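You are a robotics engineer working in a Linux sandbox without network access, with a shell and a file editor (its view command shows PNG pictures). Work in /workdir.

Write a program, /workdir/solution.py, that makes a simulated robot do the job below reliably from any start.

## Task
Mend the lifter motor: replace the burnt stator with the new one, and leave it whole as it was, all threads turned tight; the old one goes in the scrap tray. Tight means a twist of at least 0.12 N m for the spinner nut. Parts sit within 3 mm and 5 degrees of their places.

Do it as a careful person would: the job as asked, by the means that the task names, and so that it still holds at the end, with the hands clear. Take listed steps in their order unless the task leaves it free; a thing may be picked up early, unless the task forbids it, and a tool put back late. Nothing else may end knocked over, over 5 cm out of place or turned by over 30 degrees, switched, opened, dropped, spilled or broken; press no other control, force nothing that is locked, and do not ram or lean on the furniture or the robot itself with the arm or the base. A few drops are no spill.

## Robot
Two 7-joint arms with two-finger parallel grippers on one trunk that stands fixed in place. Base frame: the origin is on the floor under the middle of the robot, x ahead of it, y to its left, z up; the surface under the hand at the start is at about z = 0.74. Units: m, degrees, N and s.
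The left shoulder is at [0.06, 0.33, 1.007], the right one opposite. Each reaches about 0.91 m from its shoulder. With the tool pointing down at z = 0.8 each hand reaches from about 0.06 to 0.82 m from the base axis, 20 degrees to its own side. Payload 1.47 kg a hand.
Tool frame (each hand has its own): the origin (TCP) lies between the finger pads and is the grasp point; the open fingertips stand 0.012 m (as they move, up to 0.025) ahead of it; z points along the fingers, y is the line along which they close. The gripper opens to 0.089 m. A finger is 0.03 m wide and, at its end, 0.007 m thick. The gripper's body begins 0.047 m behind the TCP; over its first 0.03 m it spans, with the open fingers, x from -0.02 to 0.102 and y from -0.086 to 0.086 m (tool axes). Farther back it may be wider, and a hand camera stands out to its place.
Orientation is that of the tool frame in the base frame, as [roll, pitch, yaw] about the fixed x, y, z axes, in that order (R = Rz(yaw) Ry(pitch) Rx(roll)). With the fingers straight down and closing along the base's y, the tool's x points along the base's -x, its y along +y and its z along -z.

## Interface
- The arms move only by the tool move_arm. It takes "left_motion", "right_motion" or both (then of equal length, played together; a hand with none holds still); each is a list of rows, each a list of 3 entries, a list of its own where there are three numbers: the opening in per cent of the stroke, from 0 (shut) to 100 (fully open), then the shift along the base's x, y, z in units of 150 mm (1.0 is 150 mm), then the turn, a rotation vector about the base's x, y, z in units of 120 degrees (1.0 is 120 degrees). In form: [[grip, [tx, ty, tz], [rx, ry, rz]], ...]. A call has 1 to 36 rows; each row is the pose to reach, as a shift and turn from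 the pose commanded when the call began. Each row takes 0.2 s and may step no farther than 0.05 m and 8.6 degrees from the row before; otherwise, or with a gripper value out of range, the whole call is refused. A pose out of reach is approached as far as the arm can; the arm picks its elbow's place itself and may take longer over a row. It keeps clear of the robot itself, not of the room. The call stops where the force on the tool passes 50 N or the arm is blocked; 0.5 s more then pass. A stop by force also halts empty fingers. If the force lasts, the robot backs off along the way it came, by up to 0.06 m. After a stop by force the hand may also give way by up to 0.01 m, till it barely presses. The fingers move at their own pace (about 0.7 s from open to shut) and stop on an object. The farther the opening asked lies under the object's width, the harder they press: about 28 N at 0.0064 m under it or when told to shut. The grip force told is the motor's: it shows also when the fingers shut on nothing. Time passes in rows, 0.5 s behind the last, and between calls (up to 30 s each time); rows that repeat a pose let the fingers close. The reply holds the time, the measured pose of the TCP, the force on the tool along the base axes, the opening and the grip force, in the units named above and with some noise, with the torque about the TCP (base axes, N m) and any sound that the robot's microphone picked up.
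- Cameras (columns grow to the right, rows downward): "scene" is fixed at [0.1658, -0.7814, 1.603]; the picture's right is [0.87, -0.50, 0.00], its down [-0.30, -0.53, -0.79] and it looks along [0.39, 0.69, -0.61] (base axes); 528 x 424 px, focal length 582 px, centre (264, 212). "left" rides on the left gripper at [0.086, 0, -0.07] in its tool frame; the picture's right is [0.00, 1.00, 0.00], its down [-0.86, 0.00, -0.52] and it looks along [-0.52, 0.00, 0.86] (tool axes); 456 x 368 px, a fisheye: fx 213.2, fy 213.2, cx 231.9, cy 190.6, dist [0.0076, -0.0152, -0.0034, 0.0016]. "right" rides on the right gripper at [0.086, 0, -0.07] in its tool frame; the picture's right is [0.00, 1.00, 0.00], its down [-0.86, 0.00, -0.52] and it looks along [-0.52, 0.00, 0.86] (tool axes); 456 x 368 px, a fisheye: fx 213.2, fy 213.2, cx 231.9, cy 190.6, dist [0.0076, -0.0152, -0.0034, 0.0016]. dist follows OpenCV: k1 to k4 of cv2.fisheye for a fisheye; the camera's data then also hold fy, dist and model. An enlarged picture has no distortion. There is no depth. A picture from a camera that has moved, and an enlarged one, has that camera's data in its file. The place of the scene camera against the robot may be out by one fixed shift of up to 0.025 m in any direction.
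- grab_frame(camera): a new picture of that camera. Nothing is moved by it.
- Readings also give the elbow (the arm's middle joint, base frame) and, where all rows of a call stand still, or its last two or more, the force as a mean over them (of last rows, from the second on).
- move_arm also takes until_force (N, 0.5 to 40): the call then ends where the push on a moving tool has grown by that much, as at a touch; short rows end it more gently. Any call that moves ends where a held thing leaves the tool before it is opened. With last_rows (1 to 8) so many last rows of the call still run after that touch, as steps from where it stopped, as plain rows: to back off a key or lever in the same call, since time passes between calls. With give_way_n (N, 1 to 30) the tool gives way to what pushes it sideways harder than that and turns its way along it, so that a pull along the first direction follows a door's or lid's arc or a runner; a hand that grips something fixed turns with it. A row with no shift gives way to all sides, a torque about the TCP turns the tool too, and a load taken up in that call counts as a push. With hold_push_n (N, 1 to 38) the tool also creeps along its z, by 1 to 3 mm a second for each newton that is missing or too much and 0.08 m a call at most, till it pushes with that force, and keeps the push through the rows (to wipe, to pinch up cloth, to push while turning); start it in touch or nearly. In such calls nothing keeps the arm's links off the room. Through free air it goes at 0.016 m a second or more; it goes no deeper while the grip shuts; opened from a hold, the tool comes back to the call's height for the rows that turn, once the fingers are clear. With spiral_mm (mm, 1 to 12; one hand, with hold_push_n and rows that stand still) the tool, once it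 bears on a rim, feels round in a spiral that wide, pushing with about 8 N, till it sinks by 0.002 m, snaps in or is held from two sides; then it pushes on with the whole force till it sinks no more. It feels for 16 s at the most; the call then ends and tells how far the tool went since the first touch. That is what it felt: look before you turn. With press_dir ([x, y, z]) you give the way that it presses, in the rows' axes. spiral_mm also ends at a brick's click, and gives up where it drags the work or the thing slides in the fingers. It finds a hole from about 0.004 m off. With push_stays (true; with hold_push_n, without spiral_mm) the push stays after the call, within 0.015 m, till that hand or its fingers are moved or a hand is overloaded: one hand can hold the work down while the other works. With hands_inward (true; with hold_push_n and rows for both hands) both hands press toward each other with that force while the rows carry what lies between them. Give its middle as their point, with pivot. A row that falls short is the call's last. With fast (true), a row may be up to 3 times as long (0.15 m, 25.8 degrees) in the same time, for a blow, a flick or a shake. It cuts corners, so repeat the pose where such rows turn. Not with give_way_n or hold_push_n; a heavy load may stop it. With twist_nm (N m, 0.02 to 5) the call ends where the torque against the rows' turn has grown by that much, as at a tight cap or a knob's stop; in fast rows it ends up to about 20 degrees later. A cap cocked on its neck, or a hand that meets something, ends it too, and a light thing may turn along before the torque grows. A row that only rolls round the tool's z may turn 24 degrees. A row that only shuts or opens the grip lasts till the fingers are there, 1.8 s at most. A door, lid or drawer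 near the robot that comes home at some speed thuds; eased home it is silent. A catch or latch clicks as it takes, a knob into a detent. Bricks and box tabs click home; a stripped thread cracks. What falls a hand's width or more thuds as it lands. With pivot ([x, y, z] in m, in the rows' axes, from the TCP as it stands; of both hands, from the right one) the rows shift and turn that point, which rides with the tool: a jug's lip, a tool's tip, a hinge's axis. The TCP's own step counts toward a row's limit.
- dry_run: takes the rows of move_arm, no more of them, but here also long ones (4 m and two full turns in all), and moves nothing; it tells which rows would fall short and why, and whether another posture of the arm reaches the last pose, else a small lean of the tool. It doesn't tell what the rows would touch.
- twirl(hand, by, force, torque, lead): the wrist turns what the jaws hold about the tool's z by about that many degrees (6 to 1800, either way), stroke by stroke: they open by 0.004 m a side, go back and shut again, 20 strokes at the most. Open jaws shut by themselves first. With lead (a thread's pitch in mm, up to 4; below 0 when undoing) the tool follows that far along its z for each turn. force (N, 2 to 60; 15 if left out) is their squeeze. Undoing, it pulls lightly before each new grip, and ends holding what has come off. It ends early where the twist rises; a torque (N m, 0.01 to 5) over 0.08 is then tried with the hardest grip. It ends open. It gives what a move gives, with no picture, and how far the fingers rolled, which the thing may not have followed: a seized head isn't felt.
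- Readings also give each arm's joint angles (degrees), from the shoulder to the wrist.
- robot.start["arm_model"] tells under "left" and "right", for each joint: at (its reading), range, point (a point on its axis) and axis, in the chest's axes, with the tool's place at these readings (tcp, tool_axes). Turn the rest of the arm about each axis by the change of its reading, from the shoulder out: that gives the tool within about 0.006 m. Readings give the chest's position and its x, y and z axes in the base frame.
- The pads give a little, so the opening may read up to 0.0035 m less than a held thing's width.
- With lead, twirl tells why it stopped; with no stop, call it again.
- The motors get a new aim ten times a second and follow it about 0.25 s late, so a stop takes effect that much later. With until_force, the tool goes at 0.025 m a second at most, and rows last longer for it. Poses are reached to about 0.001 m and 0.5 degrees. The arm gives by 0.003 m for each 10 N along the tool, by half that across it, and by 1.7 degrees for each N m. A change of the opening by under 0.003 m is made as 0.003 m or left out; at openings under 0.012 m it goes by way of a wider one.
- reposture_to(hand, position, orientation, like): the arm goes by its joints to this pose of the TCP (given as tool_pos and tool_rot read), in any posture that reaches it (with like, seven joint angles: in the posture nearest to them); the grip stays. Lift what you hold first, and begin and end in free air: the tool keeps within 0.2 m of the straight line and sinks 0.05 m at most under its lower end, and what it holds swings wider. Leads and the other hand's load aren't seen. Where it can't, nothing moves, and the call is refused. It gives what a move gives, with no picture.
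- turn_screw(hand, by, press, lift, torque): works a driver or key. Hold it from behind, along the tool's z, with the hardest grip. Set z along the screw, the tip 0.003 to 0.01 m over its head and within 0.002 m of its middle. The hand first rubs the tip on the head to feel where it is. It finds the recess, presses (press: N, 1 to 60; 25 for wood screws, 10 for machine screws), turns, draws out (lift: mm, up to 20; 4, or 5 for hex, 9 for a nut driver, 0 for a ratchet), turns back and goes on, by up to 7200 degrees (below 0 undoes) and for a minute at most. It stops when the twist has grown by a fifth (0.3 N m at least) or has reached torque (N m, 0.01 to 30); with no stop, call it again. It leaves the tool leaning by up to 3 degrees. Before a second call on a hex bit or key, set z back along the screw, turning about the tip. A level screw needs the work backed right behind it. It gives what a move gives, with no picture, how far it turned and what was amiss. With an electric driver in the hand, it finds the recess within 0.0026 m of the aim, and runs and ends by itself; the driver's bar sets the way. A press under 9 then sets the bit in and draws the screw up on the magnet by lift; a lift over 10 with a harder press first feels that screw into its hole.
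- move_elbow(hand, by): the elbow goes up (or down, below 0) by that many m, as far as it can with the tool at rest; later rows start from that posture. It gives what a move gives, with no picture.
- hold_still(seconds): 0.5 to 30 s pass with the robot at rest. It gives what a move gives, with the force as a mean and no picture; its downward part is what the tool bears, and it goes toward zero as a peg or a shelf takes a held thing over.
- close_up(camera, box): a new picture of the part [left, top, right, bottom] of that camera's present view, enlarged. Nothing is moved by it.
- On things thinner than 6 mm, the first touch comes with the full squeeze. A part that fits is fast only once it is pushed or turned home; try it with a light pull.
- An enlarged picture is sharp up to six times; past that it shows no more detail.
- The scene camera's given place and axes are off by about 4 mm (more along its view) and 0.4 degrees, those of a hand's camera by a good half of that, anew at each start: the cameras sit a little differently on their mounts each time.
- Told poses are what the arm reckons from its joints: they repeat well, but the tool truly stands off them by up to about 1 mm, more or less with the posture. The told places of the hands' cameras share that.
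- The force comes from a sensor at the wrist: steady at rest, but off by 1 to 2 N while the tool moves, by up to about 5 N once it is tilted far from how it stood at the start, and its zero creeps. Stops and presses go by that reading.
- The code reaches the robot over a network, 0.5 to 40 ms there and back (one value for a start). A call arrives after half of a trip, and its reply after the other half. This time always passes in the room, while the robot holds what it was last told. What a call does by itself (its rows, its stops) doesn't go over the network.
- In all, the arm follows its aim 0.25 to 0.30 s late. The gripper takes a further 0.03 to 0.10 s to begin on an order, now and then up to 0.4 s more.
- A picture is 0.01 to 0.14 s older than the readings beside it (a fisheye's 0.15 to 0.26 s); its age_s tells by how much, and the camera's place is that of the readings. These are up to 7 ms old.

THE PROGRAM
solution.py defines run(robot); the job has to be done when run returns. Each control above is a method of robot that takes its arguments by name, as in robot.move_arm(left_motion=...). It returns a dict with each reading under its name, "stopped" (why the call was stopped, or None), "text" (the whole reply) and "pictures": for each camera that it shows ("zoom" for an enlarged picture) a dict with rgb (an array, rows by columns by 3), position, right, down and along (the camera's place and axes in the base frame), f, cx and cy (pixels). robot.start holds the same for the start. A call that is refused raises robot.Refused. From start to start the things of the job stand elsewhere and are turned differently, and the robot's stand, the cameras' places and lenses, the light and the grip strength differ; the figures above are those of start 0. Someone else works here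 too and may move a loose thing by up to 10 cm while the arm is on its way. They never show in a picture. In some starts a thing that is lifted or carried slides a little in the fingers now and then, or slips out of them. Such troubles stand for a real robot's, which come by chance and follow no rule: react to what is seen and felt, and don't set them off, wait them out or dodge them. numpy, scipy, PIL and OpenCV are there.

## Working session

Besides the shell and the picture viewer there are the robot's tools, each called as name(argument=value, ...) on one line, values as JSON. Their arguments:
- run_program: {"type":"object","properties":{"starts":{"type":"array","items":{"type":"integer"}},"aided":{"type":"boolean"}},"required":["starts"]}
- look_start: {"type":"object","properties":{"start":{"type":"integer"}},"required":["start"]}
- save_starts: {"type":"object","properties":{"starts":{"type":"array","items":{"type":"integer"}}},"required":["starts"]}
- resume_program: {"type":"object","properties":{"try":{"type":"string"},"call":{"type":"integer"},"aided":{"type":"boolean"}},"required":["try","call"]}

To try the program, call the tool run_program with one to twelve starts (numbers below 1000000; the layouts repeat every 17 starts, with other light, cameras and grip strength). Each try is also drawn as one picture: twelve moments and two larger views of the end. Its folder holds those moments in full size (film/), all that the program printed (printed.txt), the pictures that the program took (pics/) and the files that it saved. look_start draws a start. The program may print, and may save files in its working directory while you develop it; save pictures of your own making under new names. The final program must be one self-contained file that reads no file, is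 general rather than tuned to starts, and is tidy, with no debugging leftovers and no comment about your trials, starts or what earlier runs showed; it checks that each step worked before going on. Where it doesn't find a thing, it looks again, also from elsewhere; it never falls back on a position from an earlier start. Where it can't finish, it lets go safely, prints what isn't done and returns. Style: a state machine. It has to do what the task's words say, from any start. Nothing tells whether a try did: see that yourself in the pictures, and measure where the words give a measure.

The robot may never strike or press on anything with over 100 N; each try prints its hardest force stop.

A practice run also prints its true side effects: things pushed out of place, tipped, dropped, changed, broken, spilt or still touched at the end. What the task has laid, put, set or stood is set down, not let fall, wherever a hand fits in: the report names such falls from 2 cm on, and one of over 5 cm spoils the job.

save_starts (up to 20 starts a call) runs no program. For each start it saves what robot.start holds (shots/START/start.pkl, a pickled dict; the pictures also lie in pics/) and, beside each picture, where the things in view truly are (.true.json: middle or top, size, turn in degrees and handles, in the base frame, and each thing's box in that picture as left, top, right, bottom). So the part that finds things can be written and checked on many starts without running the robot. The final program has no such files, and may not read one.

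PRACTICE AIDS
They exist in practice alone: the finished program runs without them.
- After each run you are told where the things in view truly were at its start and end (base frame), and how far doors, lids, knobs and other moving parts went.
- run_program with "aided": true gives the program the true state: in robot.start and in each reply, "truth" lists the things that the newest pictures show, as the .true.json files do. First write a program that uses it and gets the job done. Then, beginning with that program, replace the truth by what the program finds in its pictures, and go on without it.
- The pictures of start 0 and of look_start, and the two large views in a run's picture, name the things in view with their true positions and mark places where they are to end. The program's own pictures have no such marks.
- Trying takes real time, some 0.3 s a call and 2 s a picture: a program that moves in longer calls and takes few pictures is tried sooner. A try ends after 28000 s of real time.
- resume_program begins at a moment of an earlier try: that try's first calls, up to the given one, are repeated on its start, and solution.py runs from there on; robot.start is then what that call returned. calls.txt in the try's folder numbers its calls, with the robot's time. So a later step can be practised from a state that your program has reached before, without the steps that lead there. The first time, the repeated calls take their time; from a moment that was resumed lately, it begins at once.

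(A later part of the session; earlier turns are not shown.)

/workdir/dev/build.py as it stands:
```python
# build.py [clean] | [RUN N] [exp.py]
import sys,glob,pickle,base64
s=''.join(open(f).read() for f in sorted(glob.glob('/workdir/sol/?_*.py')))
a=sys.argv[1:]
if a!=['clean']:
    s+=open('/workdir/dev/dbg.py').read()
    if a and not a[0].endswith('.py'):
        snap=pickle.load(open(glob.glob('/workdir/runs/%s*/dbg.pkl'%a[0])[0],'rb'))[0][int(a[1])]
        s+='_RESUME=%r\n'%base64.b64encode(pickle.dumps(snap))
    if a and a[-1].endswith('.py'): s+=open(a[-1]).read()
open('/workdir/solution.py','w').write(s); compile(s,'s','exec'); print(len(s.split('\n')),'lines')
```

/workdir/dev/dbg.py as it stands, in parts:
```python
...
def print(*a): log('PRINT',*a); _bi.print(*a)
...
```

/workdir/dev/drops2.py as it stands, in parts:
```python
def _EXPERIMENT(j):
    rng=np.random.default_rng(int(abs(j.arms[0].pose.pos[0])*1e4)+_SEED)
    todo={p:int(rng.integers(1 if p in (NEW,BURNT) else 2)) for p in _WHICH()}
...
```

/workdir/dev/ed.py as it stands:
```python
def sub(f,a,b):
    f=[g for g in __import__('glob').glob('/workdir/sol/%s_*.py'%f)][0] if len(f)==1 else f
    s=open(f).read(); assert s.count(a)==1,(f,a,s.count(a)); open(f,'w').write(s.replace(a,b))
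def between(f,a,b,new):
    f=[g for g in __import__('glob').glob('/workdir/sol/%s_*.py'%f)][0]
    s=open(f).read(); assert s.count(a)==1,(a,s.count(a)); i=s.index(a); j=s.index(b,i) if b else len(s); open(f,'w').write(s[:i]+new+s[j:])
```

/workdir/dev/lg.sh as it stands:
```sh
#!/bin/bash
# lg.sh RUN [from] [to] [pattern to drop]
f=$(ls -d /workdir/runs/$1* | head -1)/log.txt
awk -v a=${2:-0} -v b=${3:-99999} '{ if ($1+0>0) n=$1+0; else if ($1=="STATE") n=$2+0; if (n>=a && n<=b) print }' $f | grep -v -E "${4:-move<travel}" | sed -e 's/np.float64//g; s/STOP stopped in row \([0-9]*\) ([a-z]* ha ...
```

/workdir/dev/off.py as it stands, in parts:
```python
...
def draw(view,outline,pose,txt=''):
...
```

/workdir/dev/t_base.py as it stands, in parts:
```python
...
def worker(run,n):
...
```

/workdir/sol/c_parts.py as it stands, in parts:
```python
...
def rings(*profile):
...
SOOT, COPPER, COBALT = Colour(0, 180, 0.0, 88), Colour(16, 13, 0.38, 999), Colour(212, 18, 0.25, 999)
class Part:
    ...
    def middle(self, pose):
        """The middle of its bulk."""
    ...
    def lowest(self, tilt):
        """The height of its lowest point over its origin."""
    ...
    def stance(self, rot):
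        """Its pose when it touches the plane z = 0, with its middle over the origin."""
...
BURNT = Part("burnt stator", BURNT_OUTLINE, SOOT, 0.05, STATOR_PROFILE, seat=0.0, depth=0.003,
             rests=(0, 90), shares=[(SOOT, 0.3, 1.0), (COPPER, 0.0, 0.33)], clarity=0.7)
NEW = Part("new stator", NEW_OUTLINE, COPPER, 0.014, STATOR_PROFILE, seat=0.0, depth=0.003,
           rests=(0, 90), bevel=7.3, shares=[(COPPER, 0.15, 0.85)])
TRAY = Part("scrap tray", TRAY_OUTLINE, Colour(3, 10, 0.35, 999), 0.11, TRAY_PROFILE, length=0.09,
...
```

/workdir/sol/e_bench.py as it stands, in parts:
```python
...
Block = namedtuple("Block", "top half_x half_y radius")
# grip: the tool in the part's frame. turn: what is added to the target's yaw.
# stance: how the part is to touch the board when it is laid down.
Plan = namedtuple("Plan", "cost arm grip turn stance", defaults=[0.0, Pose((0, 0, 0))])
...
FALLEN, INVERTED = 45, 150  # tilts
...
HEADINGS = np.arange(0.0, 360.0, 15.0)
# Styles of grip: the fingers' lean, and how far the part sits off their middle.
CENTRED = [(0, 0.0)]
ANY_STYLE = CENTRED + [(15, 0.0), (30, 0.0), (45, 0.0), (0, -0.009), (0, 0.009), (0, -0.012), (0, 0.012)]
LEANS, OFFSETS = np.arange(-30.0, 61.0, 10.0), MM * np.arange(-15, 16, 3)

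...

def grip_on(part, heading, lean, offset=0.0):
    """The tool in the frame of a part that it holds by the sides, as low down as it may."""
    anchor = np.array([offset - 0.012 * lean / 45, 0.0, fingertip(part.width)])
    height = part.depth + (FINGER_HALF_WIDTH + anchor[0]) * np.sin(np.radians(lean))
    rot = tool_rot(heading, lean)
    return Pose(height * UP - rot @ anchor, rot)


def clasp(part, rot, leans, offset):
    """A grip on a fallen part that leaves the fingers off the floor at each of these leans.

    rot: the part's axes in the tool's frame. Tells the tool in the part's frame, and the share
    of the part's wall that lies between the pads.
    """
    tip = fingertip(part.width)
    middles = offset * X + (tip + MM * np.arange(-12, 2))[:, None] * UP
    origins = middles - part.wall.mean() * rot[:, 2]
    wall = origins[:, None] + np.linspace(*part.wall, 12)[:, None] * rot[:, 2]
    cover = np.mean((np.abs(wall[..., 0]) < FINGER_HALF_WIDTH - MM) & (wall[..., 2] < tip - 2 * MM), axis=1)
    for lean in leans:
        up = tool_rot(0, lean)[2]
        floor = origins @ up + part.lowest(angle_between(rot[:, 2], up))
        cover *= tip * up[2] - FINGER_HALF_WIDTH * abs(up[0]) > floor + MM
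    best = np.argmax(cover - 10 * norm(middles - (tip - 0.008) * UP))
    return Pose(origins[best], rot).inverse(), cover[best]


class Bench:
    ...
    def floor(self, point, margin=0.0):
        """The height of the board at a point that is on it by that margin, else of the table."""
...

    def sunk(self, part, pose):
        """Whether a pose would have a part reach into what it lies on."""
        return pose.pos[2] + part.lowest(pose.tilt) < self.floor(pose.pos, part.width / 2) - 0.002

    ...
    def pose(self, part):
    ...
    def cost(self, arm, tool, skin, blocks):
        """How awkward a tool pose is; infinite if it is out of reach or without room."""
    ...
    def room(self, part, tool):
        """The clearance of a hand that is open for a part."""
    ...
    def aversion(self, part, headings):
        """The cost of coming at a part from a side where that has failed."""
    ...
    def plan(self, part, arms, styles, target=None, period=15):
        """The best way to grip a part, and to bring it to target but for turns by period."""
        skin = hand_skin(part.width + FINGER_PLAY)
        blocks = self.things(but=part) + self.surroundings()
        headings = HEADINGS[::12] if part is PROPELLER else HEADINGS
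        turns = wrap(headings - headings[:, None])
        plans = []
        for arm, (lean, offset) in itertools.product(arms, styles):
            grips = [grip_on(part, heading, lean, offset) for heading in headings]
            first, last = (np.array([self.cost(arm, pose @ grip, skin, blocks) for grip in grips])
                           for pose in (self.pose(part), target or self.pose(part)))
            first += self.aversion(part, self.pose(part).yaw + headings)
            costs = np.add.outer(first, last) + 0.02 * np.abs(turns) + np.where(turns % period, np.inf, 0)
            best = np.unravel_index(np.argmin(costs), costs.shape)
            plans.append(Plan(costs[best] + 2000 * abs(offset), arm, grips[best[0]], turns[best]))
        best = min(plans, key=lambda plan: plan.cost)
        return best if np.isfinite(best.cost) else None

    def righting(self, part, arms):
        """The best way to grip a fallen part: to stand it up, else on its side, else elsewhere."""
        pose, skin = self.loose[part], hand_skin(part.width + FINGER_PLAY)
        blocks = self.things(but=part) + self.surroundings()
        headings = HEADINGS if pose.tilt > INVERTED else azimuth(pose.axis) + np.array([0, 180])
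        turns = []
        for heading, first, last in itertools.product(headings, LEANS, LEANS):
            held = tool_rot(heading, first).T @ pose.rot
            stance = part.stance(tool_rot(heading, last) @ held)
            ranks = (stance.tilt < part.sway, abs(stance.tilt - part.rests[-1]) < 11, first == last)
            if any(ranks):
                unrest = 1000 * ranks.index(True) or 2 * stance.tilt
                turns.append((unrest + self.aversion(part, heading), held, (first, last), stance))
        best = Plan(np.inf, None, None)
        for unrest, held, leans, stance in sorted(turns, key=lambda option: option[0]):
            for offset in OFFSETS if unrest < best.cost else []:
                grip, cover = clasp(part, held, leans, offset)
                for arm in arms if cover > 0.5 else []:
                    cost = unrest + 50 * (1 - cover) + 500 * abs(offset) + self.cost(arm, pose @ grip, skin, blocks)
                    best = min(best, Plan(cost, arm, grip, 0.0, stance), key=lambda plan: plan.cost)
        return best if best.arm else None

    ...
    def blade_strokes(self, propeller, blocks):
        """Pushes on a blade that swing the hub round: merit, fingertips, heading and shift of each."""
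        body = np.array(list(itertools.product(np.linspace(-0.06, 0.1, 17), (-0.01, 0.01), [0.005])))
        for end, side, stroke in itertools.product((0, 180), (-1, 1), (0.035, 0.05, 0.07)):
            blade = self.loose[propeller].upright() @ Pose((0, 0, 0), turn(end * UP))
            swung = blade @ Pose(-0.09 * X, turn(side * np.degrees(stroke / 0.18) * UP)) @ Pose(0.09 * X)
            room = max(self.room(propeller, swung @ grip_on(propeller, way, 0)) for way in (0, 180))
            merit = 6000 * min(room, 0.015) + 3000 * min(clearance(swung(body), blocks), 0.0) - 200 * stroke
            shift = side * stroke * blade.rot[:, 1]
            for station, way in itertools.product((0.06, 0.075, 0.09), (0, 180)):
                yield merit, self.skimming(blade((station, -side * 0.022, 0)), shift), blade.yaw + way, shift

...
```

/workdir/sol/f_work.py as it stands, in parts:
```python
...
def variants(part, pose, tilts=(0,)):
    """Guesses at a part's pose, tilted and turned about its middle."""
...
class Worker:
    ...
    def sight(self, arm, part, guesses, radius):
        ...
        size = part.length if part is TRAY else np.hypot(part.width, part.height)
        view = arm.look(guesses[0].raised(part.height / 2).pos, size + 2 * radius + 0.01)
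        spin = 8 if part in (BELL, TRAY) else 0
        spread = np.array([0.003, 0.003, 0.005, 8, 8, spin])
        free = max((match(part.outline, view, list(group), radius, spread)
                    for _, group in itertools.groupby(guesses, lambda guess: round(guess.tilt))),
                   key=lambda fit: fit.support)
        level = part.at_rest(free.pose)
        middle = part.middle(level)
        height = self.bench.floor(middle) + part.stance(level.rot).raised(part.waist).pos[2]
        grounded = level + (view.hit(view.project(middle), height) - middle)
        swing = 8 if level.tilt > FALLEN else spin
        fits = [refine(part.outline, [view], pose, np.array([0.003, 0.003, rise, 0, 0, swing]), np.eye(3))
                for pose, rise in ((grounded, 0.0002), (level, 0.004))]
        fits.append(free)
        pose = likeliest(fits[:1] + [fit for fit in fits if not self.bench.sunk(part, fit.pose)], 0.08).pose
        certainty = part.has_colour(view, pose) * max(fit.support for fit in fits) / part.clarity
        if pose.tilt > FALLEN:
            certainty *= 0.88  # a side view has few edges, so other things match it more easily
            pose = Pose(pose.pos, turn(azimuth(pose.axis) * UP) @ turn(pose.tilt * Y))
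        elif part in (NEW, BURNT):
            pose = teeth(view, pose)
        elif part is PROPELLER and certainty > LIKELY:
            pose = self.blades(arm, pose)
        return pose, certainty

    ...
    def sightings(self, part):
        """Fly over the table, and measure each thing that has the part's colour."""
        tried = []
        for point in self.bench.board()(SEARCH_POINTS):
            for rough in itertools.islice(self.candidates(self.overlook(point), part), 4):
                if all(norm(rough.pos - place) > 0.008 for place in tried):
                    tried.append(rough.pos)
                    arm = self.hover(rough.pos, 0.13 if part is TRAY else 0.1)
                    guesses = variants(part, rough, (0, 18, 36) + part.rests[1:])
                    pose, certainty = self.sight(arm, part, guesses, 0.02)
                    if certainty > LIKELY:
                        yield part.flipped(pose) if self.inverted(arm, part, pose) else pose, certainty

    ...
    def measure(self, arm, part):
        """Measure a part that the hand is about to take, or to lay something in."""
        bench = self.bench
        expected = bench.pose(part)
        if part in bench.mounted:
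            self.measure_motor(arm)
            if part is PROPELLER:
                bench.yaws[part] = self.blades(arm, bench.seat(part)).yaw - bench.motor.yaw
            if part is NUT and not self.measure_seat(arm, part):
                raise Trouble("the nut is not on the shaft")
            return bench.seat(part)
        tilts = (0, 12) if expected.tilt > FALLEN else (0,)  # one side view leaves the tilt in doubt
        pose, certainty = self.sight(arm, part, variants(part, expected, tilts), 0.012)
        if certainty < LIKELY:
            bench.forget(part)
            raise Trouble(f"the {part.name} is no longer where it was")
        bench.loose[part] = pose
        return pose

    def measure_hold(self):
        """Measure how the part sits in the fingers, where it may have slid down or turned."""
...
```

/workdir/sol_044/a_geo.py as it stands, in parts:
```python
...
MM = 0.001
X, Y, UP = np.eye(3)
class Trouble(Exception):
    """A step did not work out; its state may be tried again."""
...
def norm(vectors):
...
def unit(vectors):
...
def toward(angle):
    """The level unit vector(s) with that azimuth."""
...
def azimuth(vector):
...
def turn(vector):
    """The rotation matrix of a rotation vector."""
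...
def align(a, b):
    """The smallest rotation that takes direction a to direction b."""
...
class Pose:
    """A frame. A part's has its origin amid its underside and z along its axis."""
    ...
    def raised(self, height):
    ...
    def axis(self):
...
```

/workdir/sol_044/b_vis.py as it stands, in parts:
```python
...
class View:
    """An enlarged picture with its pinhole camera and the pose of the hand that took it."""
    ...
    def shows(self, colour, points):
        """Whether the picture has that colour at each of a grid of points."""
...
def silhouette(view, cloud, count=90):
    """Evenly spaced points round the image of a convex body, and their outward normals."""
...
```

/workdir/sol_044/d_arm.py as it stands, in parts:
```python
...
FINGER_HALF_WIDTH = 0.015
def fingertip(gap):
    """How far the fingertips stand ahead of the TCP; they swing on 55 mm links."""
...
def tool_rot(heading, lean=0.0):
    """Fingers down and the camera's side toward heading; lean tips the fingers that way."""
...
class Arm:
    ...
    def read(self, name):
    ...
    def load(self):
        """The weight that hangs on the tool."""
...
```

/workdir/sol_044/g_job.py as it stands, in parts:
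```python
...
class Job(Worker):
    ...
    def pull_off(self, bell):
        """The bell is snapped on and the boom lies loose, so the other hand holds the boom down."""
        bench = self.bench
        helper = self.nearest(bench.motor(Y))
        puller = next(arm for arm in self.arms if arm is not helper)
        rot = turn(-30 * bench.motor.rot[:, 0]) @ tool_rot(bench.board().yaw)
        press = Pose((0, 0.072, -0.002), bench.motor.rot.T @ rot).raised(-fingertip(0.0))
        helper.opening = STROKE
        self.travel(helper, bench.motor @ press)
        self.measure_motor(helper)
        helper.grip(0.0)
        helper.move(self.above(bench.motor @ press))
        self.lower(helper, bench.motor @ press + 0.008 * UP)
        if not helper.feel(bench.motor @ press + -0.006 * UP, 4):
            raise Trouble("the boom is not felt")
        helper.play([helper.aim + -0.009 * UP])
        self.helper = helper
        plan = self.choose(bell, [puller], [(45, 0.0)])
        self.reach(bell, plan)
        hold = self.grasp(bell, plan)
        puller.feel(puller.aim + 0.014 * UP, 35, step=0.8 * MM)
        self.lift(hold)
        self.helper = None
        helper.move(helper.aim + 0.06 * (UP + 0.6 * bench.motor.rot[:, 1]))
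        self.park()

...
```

View /workdir/m.png

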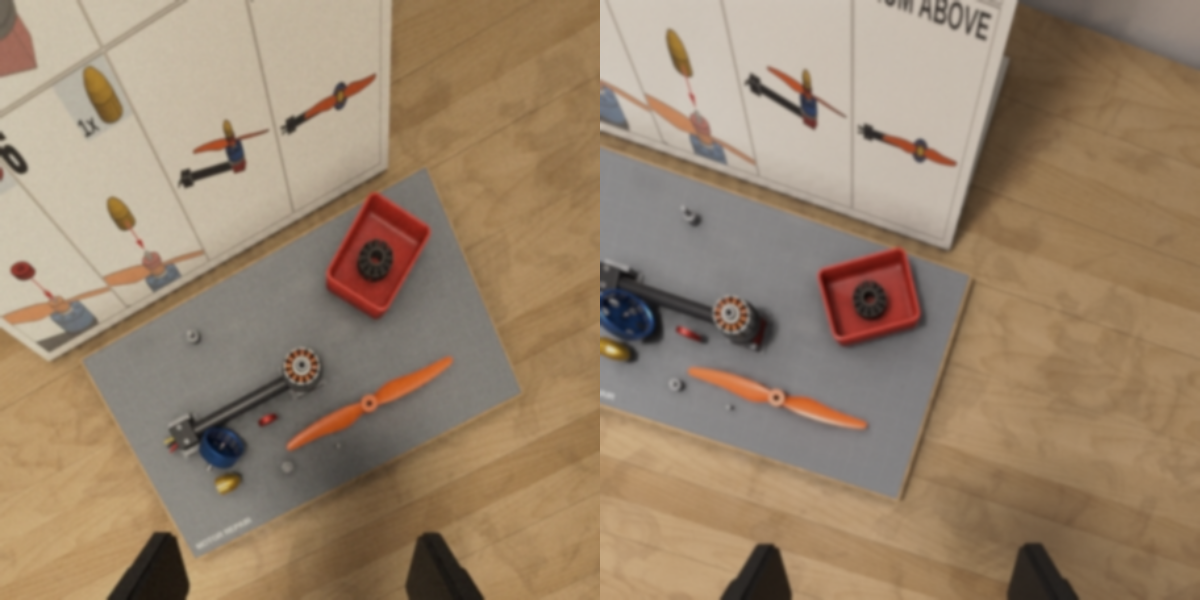

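```bash
cd /workdir && python - <<'EOF'
exec(open('dev/ed.py').read())
sub('e','''# Styles of grip: the fingers' lean, and how far the part sits off their middle.
CENTRED = [(0, 0.0)]
ANY_STYLE = CENTRED + [(15, 0.0), (30, 0.0), (45, 0.0), (0, -0.009), (0, 0.009), (0, -0.012), (0, 0.012)]
''','''CENTRED = [Style()]
ANY_STYLE = ([Style(lean=lean) for lean in (0, 15, 30, 45)] + [Style(rise=0.5)]
             + [Style(offset=offset) for offset in (-0.009, 0.009, -0.012, 0.012)])
''')
sub('e','''# grip: the tool in the part's frame. turn''','''# A way to grip: the fingers' lean, how far the part sits off their middle, and the share of
# its wall that they leave out.
Style = namedtuple("Style", "lean offset rise", defaults=[0, 0.0, 0.0])
# grip: the tool in the part's frame. turn''')
between('e','def grip_on(','def clasp(','''def grip_on(part, heading, style=Style()):
    """The tool in the frame of a part that it holds by the sides."""
    anchor = np.array([style.offset - 0.012 * style.lean / 45, 0.0, fingertip(part.width)])
    height = (part.depth + style.rise * (part.wall.max() - part.depth)
              + (FINGER_HALF_WIDTH + anchor[0]) * np.sin(np.radians(style.lean)))
    rot = tool_rot(heading, style.lean)
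    return Pose(height * UP - rot @ anchor, rot)


''')
sub('e','''        for arm, (lean, offset) in itertools.product(arms, styles):
            grips = [grip_on(part, heading, lean, offset) for heading in headings]''','''        for arm, style in itertools.product(arms, styles):
            grips = [grip_on(part, heading, style) for heading in headings]''')
sub('e','''            plans.append(Plan(costs[best] + 2000 * abs(offset), arm, grips[best[0]], turns[best]))''','''            cost = costs[best] + 2000 * abs(style.offset) + 120 * style.rise
            plans.append(Plan(cost, arm, grips[best[0]], turns[best]))''')
sub('e','grip_on(propeller, way, 0)','grip_on(propeller, way)')
sub('g','[(45, 0.0)]','[Style(lean=45)]')
EOF
for r in 103 105; do W=170 dev/lg.sh 044_start$r | grep -E "STATE|DROP|PRINT|FOUND|RIGHTING" | awk '!s[$1$3$4$5$6$7$8]++ || /FOUND/' | head -24; echo; done
```

```text
STATE 0 SURVEY bell t 0.0
 FOUND new stator [0.7084 0.1033 0.7525] tilt 0 0.71/0.71/0.88*/0.88 was None err [ 0.4 0.3 -1.5] tt 0
 FOUND scrap tray [ 0.7519 -0.055 0.7485] tilt 0 0.46/0.46/0.49*/0.55 was None err [ 0.9 0. -1.5] tt 10
STATE 44 UNSCREW spinner nut t 70.7
STATE 75 LIFT_OFF washer t 264.4
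 DROP 83 washer at [0.7496 0.1691 0.8696]
PRINT Setback while trying to lift off the washer: the washer slipped out of the fingers.
 FOUND washer [0.7916 0.1721 0.7539] tilt 0 0.86*/0.86*/0.88 was None err [ 0.6 0.1 -0.1] tt 180
STATE 93 LIFT_OFF propeller t 290.9
STATE 109 PULL_OFF bell t 323.7
STATE 136 SCRAP burnt stator t 383.4
 DROP 144 burnt stator at [0.7176 0.1936 0.8435]
PRINT Setback while trying to lay the burnt stator in the scrap tray: the burnt stator slipped out of the fingers.
 FOUND burnt stator [0.7022 0.192 0.7599] tilt 14 0.48/0.48/0.49/0.90* was None err [ 0.9 -0.2 -0.3] tt 165
STATE 154 SHOVE burnt stator t 410.0
PRINT Setback while trying to push the burnt stator into the open: no hand has room to push it.
 FOUND burnt stator [0.7022 0.1924 0.7598] tilt 14 0.51/0.51/0.54/0.90* was None err [ 0.8 0.1 -0.4] tt 165
STATE 168 SHOVE burnt stator t 429.4
 FOUND burnt stator [0.7021 0.1923 0.7598] tilt 14 0.50/0.50/0.53/0.90* was None err [ 0.7 -0. -0.4] tt 165
STATE 176 SHOVE burnt stator t 438.6
 FOUND burnt stator [0.7022 0.1926 0.7598] tilt 14 0.49/0.49/0.44/0.91* was None err [ 0.8 0.2 -0.4] tt 165
STATE 184 SHOVE burnt stator t 447.8
 FOUND burnt stator [0.7023 0.1923 0.7603] tilt 14 0.50/0.50/0.52/0.90* was None err [0.9 0. 0.1] tt 165
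STATE 192 SHOVE burnt stator t 457.0

STATE 0 SURVEY bell t 0.0
 FOUND new stator [ 0.6811 -0.0359 0.7532] tilt 0 0.71*/0.71* was None err [-0.9 -0.9 -0.8] tt 0
 FOUND scrap tray [ 0.7721 -0.1144 0.7532] tilt 0 0.67*/0.67*/0.70/0.70 was None err [-0.9 -0.4 -0.8] tt 0
STATE 35 UNSCREW spinner nut t 54.4
STATE 67 LIFT_OFF washer t 316.7
STATE 82 LIFT_OFF propeller t 347.2
STATE 98 PULL_OFF bell t 379.5
STATE 125 SCRAP burnt stator t 440.7
 DROP 134 burnt stator at [0.6597 0.1531 0.842 ]
PRINT Setback while trying to lay the burnt stator in the scrap tray: the burnt stator slipped out of the fingers.
 FOUND burnt stator [0.6624 0.1622 0.7584] tilt 17 0.43/0.43/0.38/0.81* was None err [ 0.5 0.4 -0.9] tt 17
STATE 151 SHOVE burnt stator t 489.6
PRINT Setback while trying to push the burnt stator into the open: no hand has room to push it.
 FOUND burnt stator [0.6625 0.1619 0.7581] tilt 17 0.39/0.39/0.37/0.82* was None err [ 0.5 0.1 -1.2] tt 17
STATE 163 SHOVE burnt stator t 509.0
 FOUND burnt stator [0.6624 0.162 0.7582] tilt 17 0.43/0.43/0.36/0.83* was None err [ 0.4 0.2 -1.1] tt 17
STATE 177 SHOVE burnt stator t 531.3
 FOUND burnt stator [0.6627 0.1618 0.7582] tilt 17 0.39/0.39/0.37/0.83* was None err [ 0.8 0. -1.1] tt 17
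STATE 191 SHOVE burnt stator t 553.6
 FOUND burnt stator [0.6626 0.162 0.7583] tilt 17 0.40/0.40/0.38/0.82* was None err [ 0.7 0.2 -1. ] tt 17
STATE 205 SHOVE burnt stator t 576.0
 FOUND burnt stator [0.6626 0.1619 0.7585] tilt 17 0.38/0.38/0.35/0.83* was None err [ 0.6 0.1 -0.8] tt 17
STATE 213 SHOVE burnt stator t 585.5
 FOUND burnt stator [0.6624 0.162 0.7584] tilt 17 0.39/0.39/0.37/0.82* was None err [ 0.5 0.2 -0.9] tt 17
```

```bash
cd /workdir && cat > dev/t_lean.py <<'EOF'
exec(open("/workdir/dev/t_base.py").read())
for run,n in (('044_start103',154),('044_start105',151)):
    w=worker(run,n); b=w.bench; part=BURNT
    print(run,b.motor.pos,{p.name:(v.pos,round(v.tilt),round(azimuth(v.axis)),round(v.yaw)) for p,v in b.loose.items()})
    for st in ANY_STYLE+[Style(15,0,.5),Style(30,0,.5),Style(0,0.009,.5),Style(0,0.012,.5),Style(0,-0.009,.5),Style(0,0,.7)]:
        p=b.plan(part,arms,[st]); r=max(b.room(part,b.pose(part)@grip_on(part,h,st)) for h in HEADINGS)
        print(st,p and round(p.cost),'room %.1f'%(r*1000))
ims=[cv2.resize(cv2.imread(sorted(glob.glob('runs/%s/fit_*.jpg'%r),key=lambda f:abs(int(f[-7:-4])-n))[0]),(500,500)) for r,n in (('044_start103',152),('044_start105',149))]
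cv2.imwrite('m.png',np.hstack(ims))
EOF
python dev/t_lean.py
```

```text
044_start103 [0.7411 0.1807 0.7783] {'new stator': (array([0.7084, 0.1033, 0.7525]), 0, 69, 44), 'scrap tray': (array([ 0.7519, -0.055 ,  0.7485]), 0, -31, 121), 'spinner nut': (array([0.6499, 0.1304, 0.7541]), 0, -46, 120), 'washer': (array([0.7916, 0.1721, 0.7539]), 0, 147, -179), 'propeller': (array([0.7   , 0.2306, 0.7544]), 0, 0, 90), 'bell': (array([0.6513, 0.0703, 0.7543]), 0, 66, 0)}Traceback (most recent call last):
  File "/workdir/dev/t_lean.py", line 6, in <module>
    p=b.plan(part,arms,[st]); r=max(b.room(part,b.pose(part)@grip_on(part,h,st)) for h in HEADINGS)
  File "<string>", line 912, in plan
  File "<string>", line 826, in pose
KeyError: <__main__.Part object at 0x7f82ce7e22c0>
```

View /workdir/m.png

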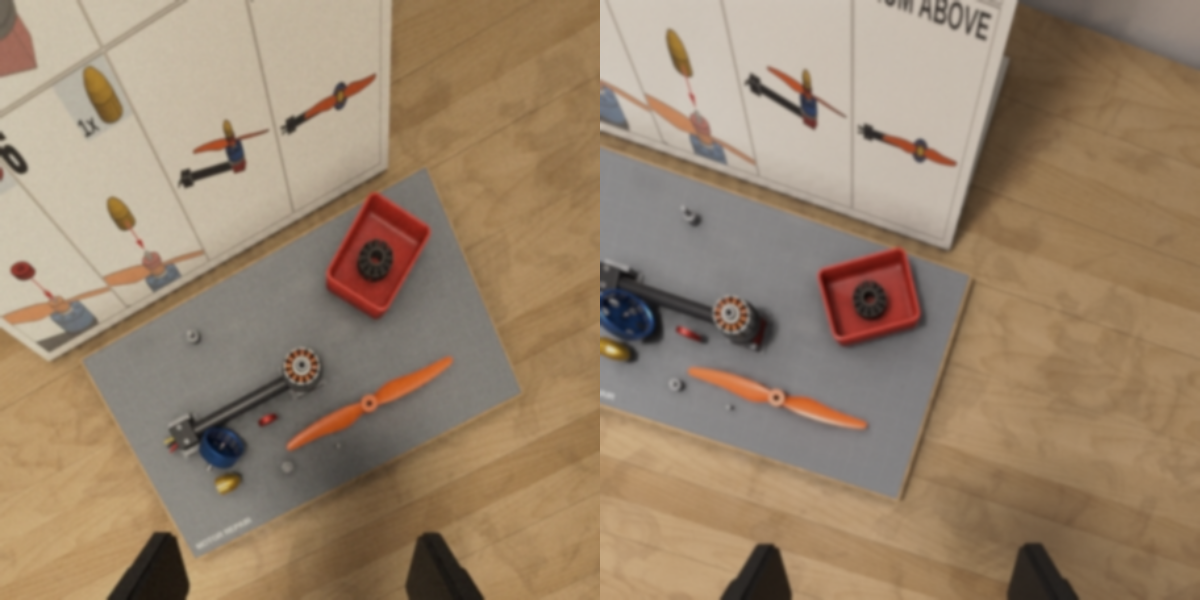

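```bash
cd /workdir && python - <<'EOF'
s=open('dev/t_lean.py').read()
s=s.replace("part=BURNT\n","part=BURNT\n    F=[f for f in load(run) if f['name']=='burnt stator' and n-14<f['n']<=n]; f=max(F,key=lambda f:f['sup']); b.loose[part]=f['P']; ims.append(cv2.resize(draw(f['view'],part.outline,f['P']),(500,500)))\n")
s=s.replace("for run,n in","ims=[]\nfor run,n in",1)
s='\n'.join(l for l in s.split('\n') if not l.startswith('ims=[cv2'))
open('dev/t_lean.py','w').write(s)
EOF
python dev/t_lean.py
```

```text
044_start103 [0.7411 0.1807 0.7783] {'new stator': (array([0.7084, 0.1033, 0.7525]), 0, 69, 44), 'scrap tray': (array([ 0.7519, -0.055 ,  0.7485]), 0, -31, 121), 'spinner nut': (array([0.6499, 0.1304, 0.7541]), 0, -46, 120), 'washer': (array([0.7916, 0.1721, 0.7539]), 0, 147, -179), 'propeller': (array([0.7   , 0.2306, 0.7544]), 0, 0, 90), 'bell': (array([0.6513, 0.0703, 0.7543]), 0, 66, 0), 'burnt stator': (array([0.7022, 0.192 , 0.7599]), 14, -10, 82)}
Style(lean=0, offset=0.0, rise=0.0) None room -8.0
Style(lean=15, offset=0.0, rise=0.0) None room 0.8
Style(lean=30, offset=0.0, rise=0.0) None room 1.5
Style(lean=45, offset=0.0, rise=0.0) None room -2.0
Style(lean=0, offset=0.0, rise=0.5) None room 3.4
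Style(lean=0, offset=-0.009, rise=0.0) None room -1.6
Style(lean=0, offset=0.009, rise=0.0) None room -1.6
Style(lean=0, offset=-0.012, rise=0.0) None room -2.1
Style(lean=0, offset=0.012, rise=0.0) None room -2.1
Style(lean=15, offset=0, rise=0.5) None room 4.5
Style(lean=30, offset=0, rise=0.5) None room 5.0
Style(lean=0, offset=0.009, rise=0.5) None room 12.1
Style(lean=0, offset=0.012, rise=0.5) None room 14.7
Style(lean=0, offset=-0.009, rise=0.5) None room 12.1
Style(lean=0, offset=0, rise=0.7) None room 4.1
044_start105 [0.6901 0.0792 0.7766] {'new stator': (array([ 0.6811, -0.0359,  0.7532]), 0, -13, 126), 'scrap tray': (array([ 0.7721, -0.1144,  0.7532]), 0, 14, 12), 'spinner nut': (array([0.6099, 0.01  , 0.7551]), 0, -180, 105), 'washer': (array([ 0.611 , -0.0507,  0.7531]), 0, 61, -14), 'propeller': (array([0.6499, 0.13  , 0.7537]), 0, 0, 90), 'bell': (array([0.5989, 0.2493, 0.7531]), 0, -1, 16), 'burnt stator': (array([0.6624, 0.1622, 0.7584]), 17, 5, 91)}
Style(lean=0, offset=0.0, rise=0.0) None room -0.5
Style(lean=15, offset=0.0, rise=0.0) None room 0.0
Style(lean=30, offset=0.0, rise=0.0) None room 0.0
Style(lean=45, offset=0.0, rise=0.0) None room 0.0
Style(lean=0, offset=0.0, rise=0.5) None room -0.3
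Style(lean=0, offset=-0.009, rise=0.0) None room -2.7
Style(lean=0, offset=0.009, rise=0.0) None room -2.7
Style(lean=0, offset=-0.012, rise=0.0) None room -0.1
Style(lean=0, offset=0.012, rise=0.0) None room -0.1
Style(lean=15, offset=0, rise=0.5) None room 0.0
Style(lean=30, offset=0, rise=0.5) None room 0.0
Style(lean=0, offset=0.009, rise=0.5) None room 1.1
Style(lean=0, offset=0.012, rise=0.5) 185 room 3.5
Style(lean=0, offset=-0.009, rise=0.5) None room 1.1
Style(lean=0, offset=0, rise=0.7) None room -0.9
```

View /workdir/m.png

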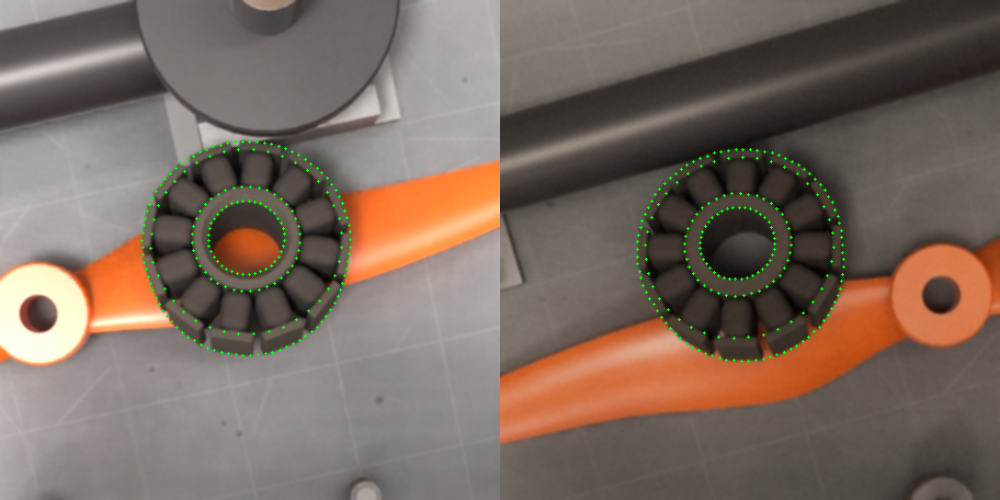

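```bash
cd /workdir && python - <<'EOF'
exec(open('dev/ed.py').read())
between('e','ANY_STYLE = (','LEANS, OFFSETS','''ANY_STYLE = ([Style(lean) for lean in (0, 15, 30, 45)]
             + [Style(0, offset) for offset in (-0.009, 0.009, -0.012, 0.012)]
             + [Style(lean, offset, 0.5) for lean in (0, 15) for offset in (0.0, -0.012, 0.012)])
''')
between('e','def grip_on(','def clasp(','''def grip_on(part, heading, style=Style()):
    """The tool in the frame of a part that it holds by the sides."""
    anchor = np.array([max(style.offset - 0.012 * style.lean / 45, -0.012), 0.0, fingertip(part.width)])
    wall = part.wall.max() - part.depth
    rise = np.clip((FINGER_HALF_WIDTH + anchor[0]) * np.sin(np.radians(style.lean)),
                   style.rise * wall, wall - 1.5 * MM)
    rot = tool_rot(heading, style.lean)
    return Pose((part.depth + rise) * UP - rot @ anchor, rot)


''')
between('e','''        plans = []
        for arm, style in''','    def righting(','''        best = Plan(np.inf, None, None)
        for style, arm in itertools.product(styles, arms):
            unease = 2000 * abs(style.offset) + 120 * style.rise
            if unease > best.cost:
                continue
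            grips = [grip_on(part, heading, style) for heading in headings]
            first, last = (np.array([self.cost(arm, pose @ grip, skin, blocks) for grip in grips])
                           for pose in (self.pose(part), target or self.pose(part)))
            first += unease + self.aversion(part, self.pose(part).yaw + headings)
            costs = np.add.outer(first, last) + 0.02 * np.abs(turns) + np.where(turns % period, np.inf, 0)
            way = np.unravel_index(np.argmin(costs), costs.shape)
            if costs[way] < best.cost:
                best = Plan(costs[way], arm, grips[way[0]], turns[way])
        return best if best.arm else None

''')
EOF
sed -i 's/for st in ANY_STYLE+.*:/for st in ANY_STYLE[8:]:/' dev/t_lean.py; python dev/t_lean.py | cut -c1-100; W=200 dev/lg.sh 044_start104 | grep -E "STATE|DROP|PRINT|FOUND|RIGHTING" | sed -n '5,32p'
```

```text
044_start103 [0.7411 0.1807 0.7783] {'new stator': (array([0.7084, 0.1033, 0.7525]), 0, 69, 44), 'sc
Style(lean=0, offset=0.0, rise=0.5) None room 3.4
Style(lean=0, offset=-0.012, rise=0.5) None room 14.7
Style(lean=0, offset=0.012, rise=0.5) None room 14.7
Style(lean=15, offset=0.0, rise=0.5) None room 0.4
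Style(lean=15, offset=-0.012, rise=0.5) None room 12.6
Style(lean=15, offset=0.012, rise=0.5) 105 room 12.0
044_start105 [0.6901 0.0792 0.7766] {'new stator': (array([ 0.6811, -0.0359,  0.7532]), 0, -13, 126)
Style(lean=0, offset=0.0, rise=0.5) None room -0.3
Style(lean=0, offset=-0.012, rise=0.5) None room 3.5
Style(lean=0, offset=0.012, rise=0.5) 185 room 3.5
Style(lean=15, offset=0.0, rise=0.5) None room 0.0
Style(lean=15, offset=-0.012, rise=0.5) None room 1.5
Style(lean=15, offset=0.012, rise=0.5) None room 1.2
STATE 68 LIFT_OFF washer t 260.6
STATE 83 LIFT_OFF propeller t 290.7
STATE 99 PULL_OFF bell t 322.6
STATE 126 SCRAP burnt stator t 383.3
 DROP 134 burnt stator at [0.6757 0.1839 0.8439]
PRINT Setback while trying to lay the burnt stator in the scrap tray: the burnt stator slipped out of the fingers.
 FOUND burnt stator [0.6299 0.1862 0.7579] tilt 12 0.64/0.64/0.67/0.95* was None err [ 0.5 -0.6 -0.2] tt 167
STATE 144 SCRAP burnt stator t 410.4
STATE 163 FIT new stator t 443.2
 DROP 174 new stator at [0.6779 0.129 0.8443]
PRINT Setback while trying to fit the new stator: the new stator slipped out of the fingers.
 FOUND new stator [0.6507 0.1325 0.774 ] tilt 150 0.36/0.36/0.44/0.84* was None err [ 0.5 -0.9 -1.1] tt 151
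 RIGHTING new stator (1051, 'right', 'head', 75, 'lean', 40, 'to tilt', 90)
STATE 201 RIGHT new stator t 506.2
 RIGHTING new stator (1051, 'right', 'head', 75, 'lean', 40, 'to tilt', 90)
PRINT Setback while trying to stand the new stator up: the fingers did not get hold of the new stator.
 FOUND new stator [0.65 0.1329 0.7742] tilt 150 0.34/0.34/0.40/0.85* was None err [-0.2 -0.6 -0.8] tt 150
 RIGHTING new stator (1048, 'right', 'head', 24, 'lean', 20, 'to tilt', 100)
STATE 219 RIGHT new stator t 542.8
 RIGHTING new stator (1048, 'right', 'head', 24, 'lean', 20, 'to tilt', 100)
PRINT Setback while trying to stand the new stator up: the new stator lies otherwise than it seemed.
 RIGHTING new stator (1068, 'left', 'head', -60, 'lean', 40, 'to tilt', 97)
STATE 225 RIGHT new stator t 557.3
 RIGHTING new stator (1068, 'left', 'head', -60, 'lean', 40, 'to tilt', 97)
PRINT Setback while trying to stand the new stator up: the new stator lies otherwise than it seemed.
 RIGHTING new stator (1088, 'right', 'head', 24, 'lean', 30, 'to tilt', 90)
STATE 229 RIGHT new stator t 565.6
 RIGHTING new stator (1088, 'right', 'head', 24, 'lean', 30, 'to tilt', 90)
```

```bash
cd /workdir && python - <<'EOF'
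exec(open('dev/ed.py').read())
sub('e','''        headings = HEADINGS if pose.tilt > INVERTED else azimuth(pose.axis) + np.array([0, 180])
''','''        headings = [way for way in azimuth(pose.axis) + HEADINGS if abs(toward(way + 90) @ pose.axis) < 0.1]
''')
sub('f','''            certainty *= 0.88  # a side view has few edges, so other things match it more easily
            pose = Pose(pose.pos, turn(azimuth(pose.axis) * UP) @ turn(pose.tilt * Y))
''','''            certainty *= 0.88  # a side view has few edges, so other things match it more easily
''')
sub('f','''            raise Trouble(f"the {part.name} is no longer where it was")
        bench.loose[part] = pose
''','''            raise Trouble(f"the {part.name} is no longer where it was")
        if expected.tilt > FALLEN:  # a planned grip is not to roll round with it
            pose = Pose(pose.pos, align(expected.axis, pose.axis) @ expected.rot)
        bench.loose[part] = pose
''')
EOF
cat > dev/t_shares.py <<'EOF'
exec(open("/workdir/dev/t_base.py").read())
out=[]
for run in sorted(glob.glob('runs/044*'))+sorted(glob.glob('runs/038*')):
    snap=pickle.load(open(run+'/dbg.pkl','rb'))[0]; S=snap[max(snap)]
    for f in load(run):
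        if f['name'] in('new stator','burnt stator') and f['by']=='<genexpr>' and f['sup']>0.5:
            v=f['view']; p=dict(f['pic']); p['rgb']=cv2.imdecode(p['rgb'],1)
            side=int(f['P'].pos[1]<0)
            v=View(p,f['eye'],Pose(*f['tool']),S['arms'][side]['balance']); pose=f['P']
            border = silhouette(v, pose(np.concatenate(rings(*NEW.profile))))[0]
            inside = np.linspace(NEW.middle(pose) + 0 * border, border, 11)[5:10]
            t=f['truth'].get(f['name']); err=norm(NEW.middle(pose)-t['centre'])*1000 if t else -1
            out.append((f['name'][:3],run[5:8]+run[-3:],f['n'],round(f['sup'],2),round(pose.tilt),round(abs(pose.axis@unit(v.eye-pose.pos)),2),round(v.shows(COPPER,inside).mean(),2),round(v.shows(SOOT,inside).mean(),2),round(err)))
pickle.dump(out,open('/tmp/sh.pkl','wb'))
for nm in('new','bur'):
    up=np.array([o[6:8] for o in out if o[0]==nm and o[4]<45 and o[3]>.65 and o[8]<4]); print(nm,len(up),'copper',np.percentile(up[:,0],[0,10,50,90,100]),'soot',np.percentile(up[:,1],[0,10,50,90,100]))
    for o in [o for o in out if o[0]==nm and (o[4]>45 and o[4]<140 or o[8]>4)][:28]: print(*o)
EOF
python dev/t_shares.py
```

```text
new 69 copper [0.35  0.568 0.64  0.702 0.74 ] soot [0.2  0.23 0.3  0.4  0.6 ]
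new 044102 208 0.54 94 0.01 0.85 0.0 293
new 044104 25 0.53 86 0.05 0.0 0.0 388
new 044104 192 0.51 84 0.06 0.0 0.0 236
new 044104 194 0.62 91 0.07 0.6 0.0 79
new 044106 26 0.56 96 0.07 0.81 0.07 318
new 044106 233 0.74 89 0.03 0.1 0.09 16
new 044106 236 0.57 85 0.05 0.03 0.0 244
new 044106 265 0.74 90 0.03 0.09 0.09 16
new 044106 268 0.51 93 0.03 0.82 0.04 136
new 044106 270 0.58 85 0.05 0.05 0.0 243
new 044106 281 0.84 92 0.04 0.1 0.1 14
new 044106 309 0.73 94 0.03 0.1 0.09 15
new 044106 312 0.53 92 0.02 0.82 0.04 136
new 044106 314 0.58 85 0.06 0.02 0.0 244
new 044106 345 0.73 94 0.04 0.11 0.08 15
new 044106 357 0.53 91 0.01 0.82 0.0 93
new 044106 364 0.58 84 0.05 0.04 0.0 244
new 044106 400 0.75 87 0.1 0.14 0.09 14
new 044106 405 0.58 85 0.06 0.04 0.0 244
new 044106 436 0.74 93 0.04 0.11 0.08 14
new 044106 441 0.58 84 0.05 0.04 0.0 243
new 044106 489 0.76 93 0.04 0.11 0.09 15
new 044106 494 0.55 86 0.05 0.03 0.0 244
new 044106 514 0.61 91 0.02 0.78 0.0 117
new 044106 529 0.69 87 0.1 0.13 0.09 15
new 044106 534 0.56 86 0.05 0.03 0.0 244
new 044106 578 0.75 90 0.06 0.11 0.08 15
new 044106 581 0.52 93 0.03 0.73 0.04 139
bur 33 copper [0.   0.   0.01 0.04 0.05] soot [0.57  0.652 0.9   1.    1.   ]
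bur 044103 162 0.67 19 0.96 0.51 0.23 91
bur 044103 224 0.67 19 0.97 0.51 0.23 91
bur 044105 146 0.66 19 0.96 0.6 0.19 200
bur 044105 160 0.61 16 0.95 0.6 0.18 197
bur 044105 174 0.66 20 0.96 0.61 0.19 200
bur 044105 186 0.66 19 0.97 0.6 0.2 200
bur 044105 200 0.64 20 0.96 0.58 0.18 200
bur 044105 222 0.66 18 0.96 0.6 0.19 200
bur 044105 234 0.65 18 0.97 0.63 0.2 200
bur 044105 246 0.66 19 0.96 0.6 0.2 200
```

```bash
cd /workdir && python dev/mont.py 3 420 420 runs/044_start106/fit_{233,281,400,489,236,268}.jpg; W=200 dev/lg.sh 044_start106 281 281 | tail -6
```

```text
 281 FIT <genexpr> new stator 0.19 [0.6766 0.0503 0.7551] tilt 11.8 yaw 89.8 moved [-4.2 -0.4 2. ] err [-1.4 -2.7 -9.1] tt 90 yaw 125.0
 281 FIT <genexpr> new stator 0.24 [0.6758 0.0494 0.752 ] tilt 21.6 yaw 91.2 moved [-5. -3.5 -1.5] err [ -1.6 -2.7 -12.5] tt 90 yaw 125.0
 281 FIT <genexpr> new stator 0.27 [0.6734 0.0486 0.7549] tilt 39.0 yaw 91.7 moved [-7.4 -6.2 0.4] err [ -2.2 -2.7 -10.7] tt 90 yaw 125.0
 281 FIT <genexpr> new stator 0.84 [0.6741 0.0489 0.757 ] tilt 91.9 yaw 94.2 moved [-6.7 -8.8 -3.1] err [ 0.9 -1.2 -14.2] tt 90 yaw 125.0
```

View /workdir/m.png

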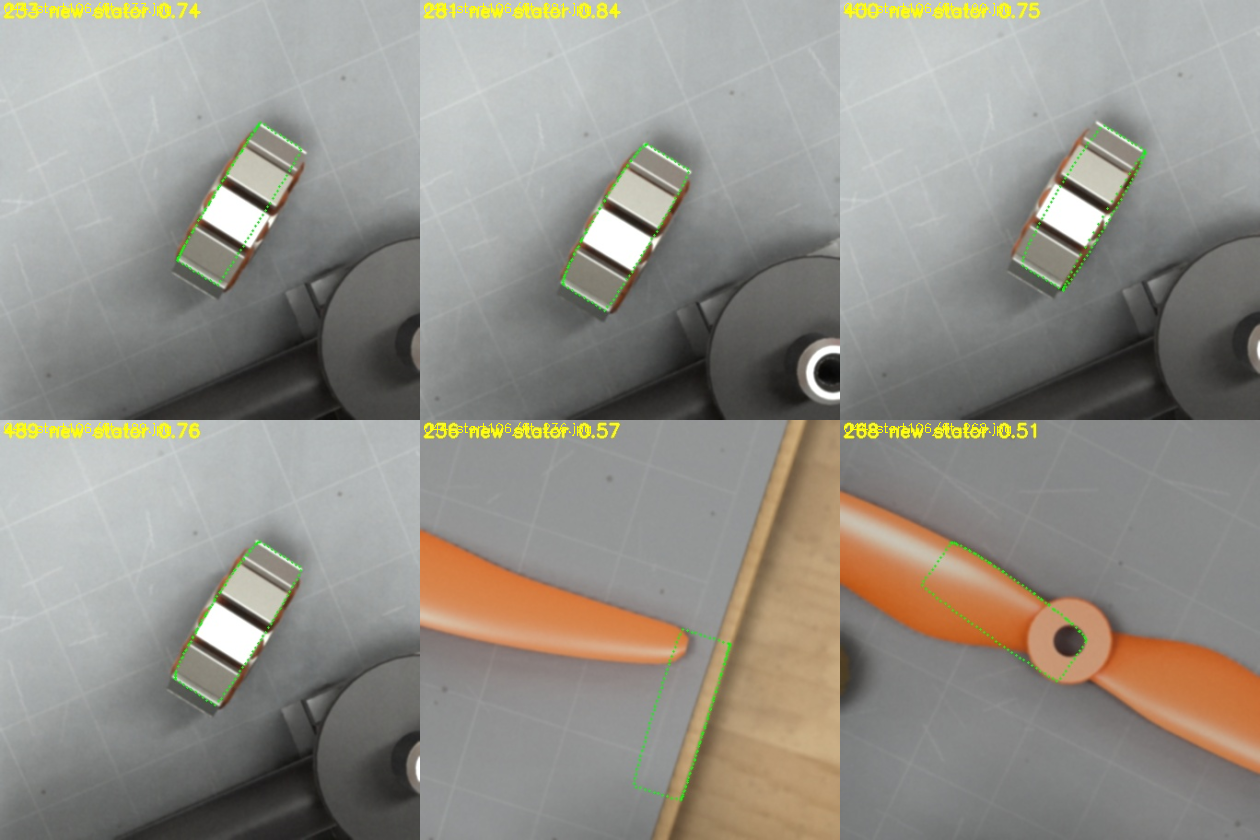

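```bash
cd /workdir && python - <<'EOF'
exec(open('dev/ed.py').read())
sub('e','''    def sunk(self, part, pose):''','''    def grounded(self, part, pose):
        """A pose, raised or lowered until the part touches the floor."""
        return pose + (self.floor(part.middle(pose)) - pose.pos[2] - part.lowest(pose.tilt)) * UP

    def sunk(self, part, pose):''')
sub('f','''        middle = part.middle(level)
        height = self.bench.floor(middle) + part.stance(level.rot).raised(part.waist).pos[2]
''','''        middle, height = part.middle(level), part.middle(self.bench.grounded(part, level))[2]
''')
sub('f','''                    guesses = variants(part, rough, (0, 18, 36) + part.rests[1:])
''','''                    guesses = [self.bench.grounded(part, guess)
                               for guess in variants(part, rough, (0, 18, 36) + part.rests[1:])]
''')
sub('c','shares=[(COPPER, 0.15, 0.85)])','shares=[(COPPER, 0.06, 0.85), (SOOT, 0.0, 0.68)])')
EOF
python dev/t_bell2.py | awk '{printf "%s %s | ",$1,$2}'; python dev/build.py dev/drops2.py
```

```text
257 0.96 | 273 0.92 | 293 0.92 | 309 0.97 | 329 0.94 | 345 0.94 | 357 0.94 | 373 0.90 | 395 0.66 | 411 0.93 | 423 0.94 | 439 0.91 | 453 0.91 | 469 0.96 | 481 0.95 | 497 0.92 | 511 0.94 | 527 0.95 | 539 0.94 | 555 0.93 | 569 0.92 | 585 0.91 | 597 0.93 | 1897 lines
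```

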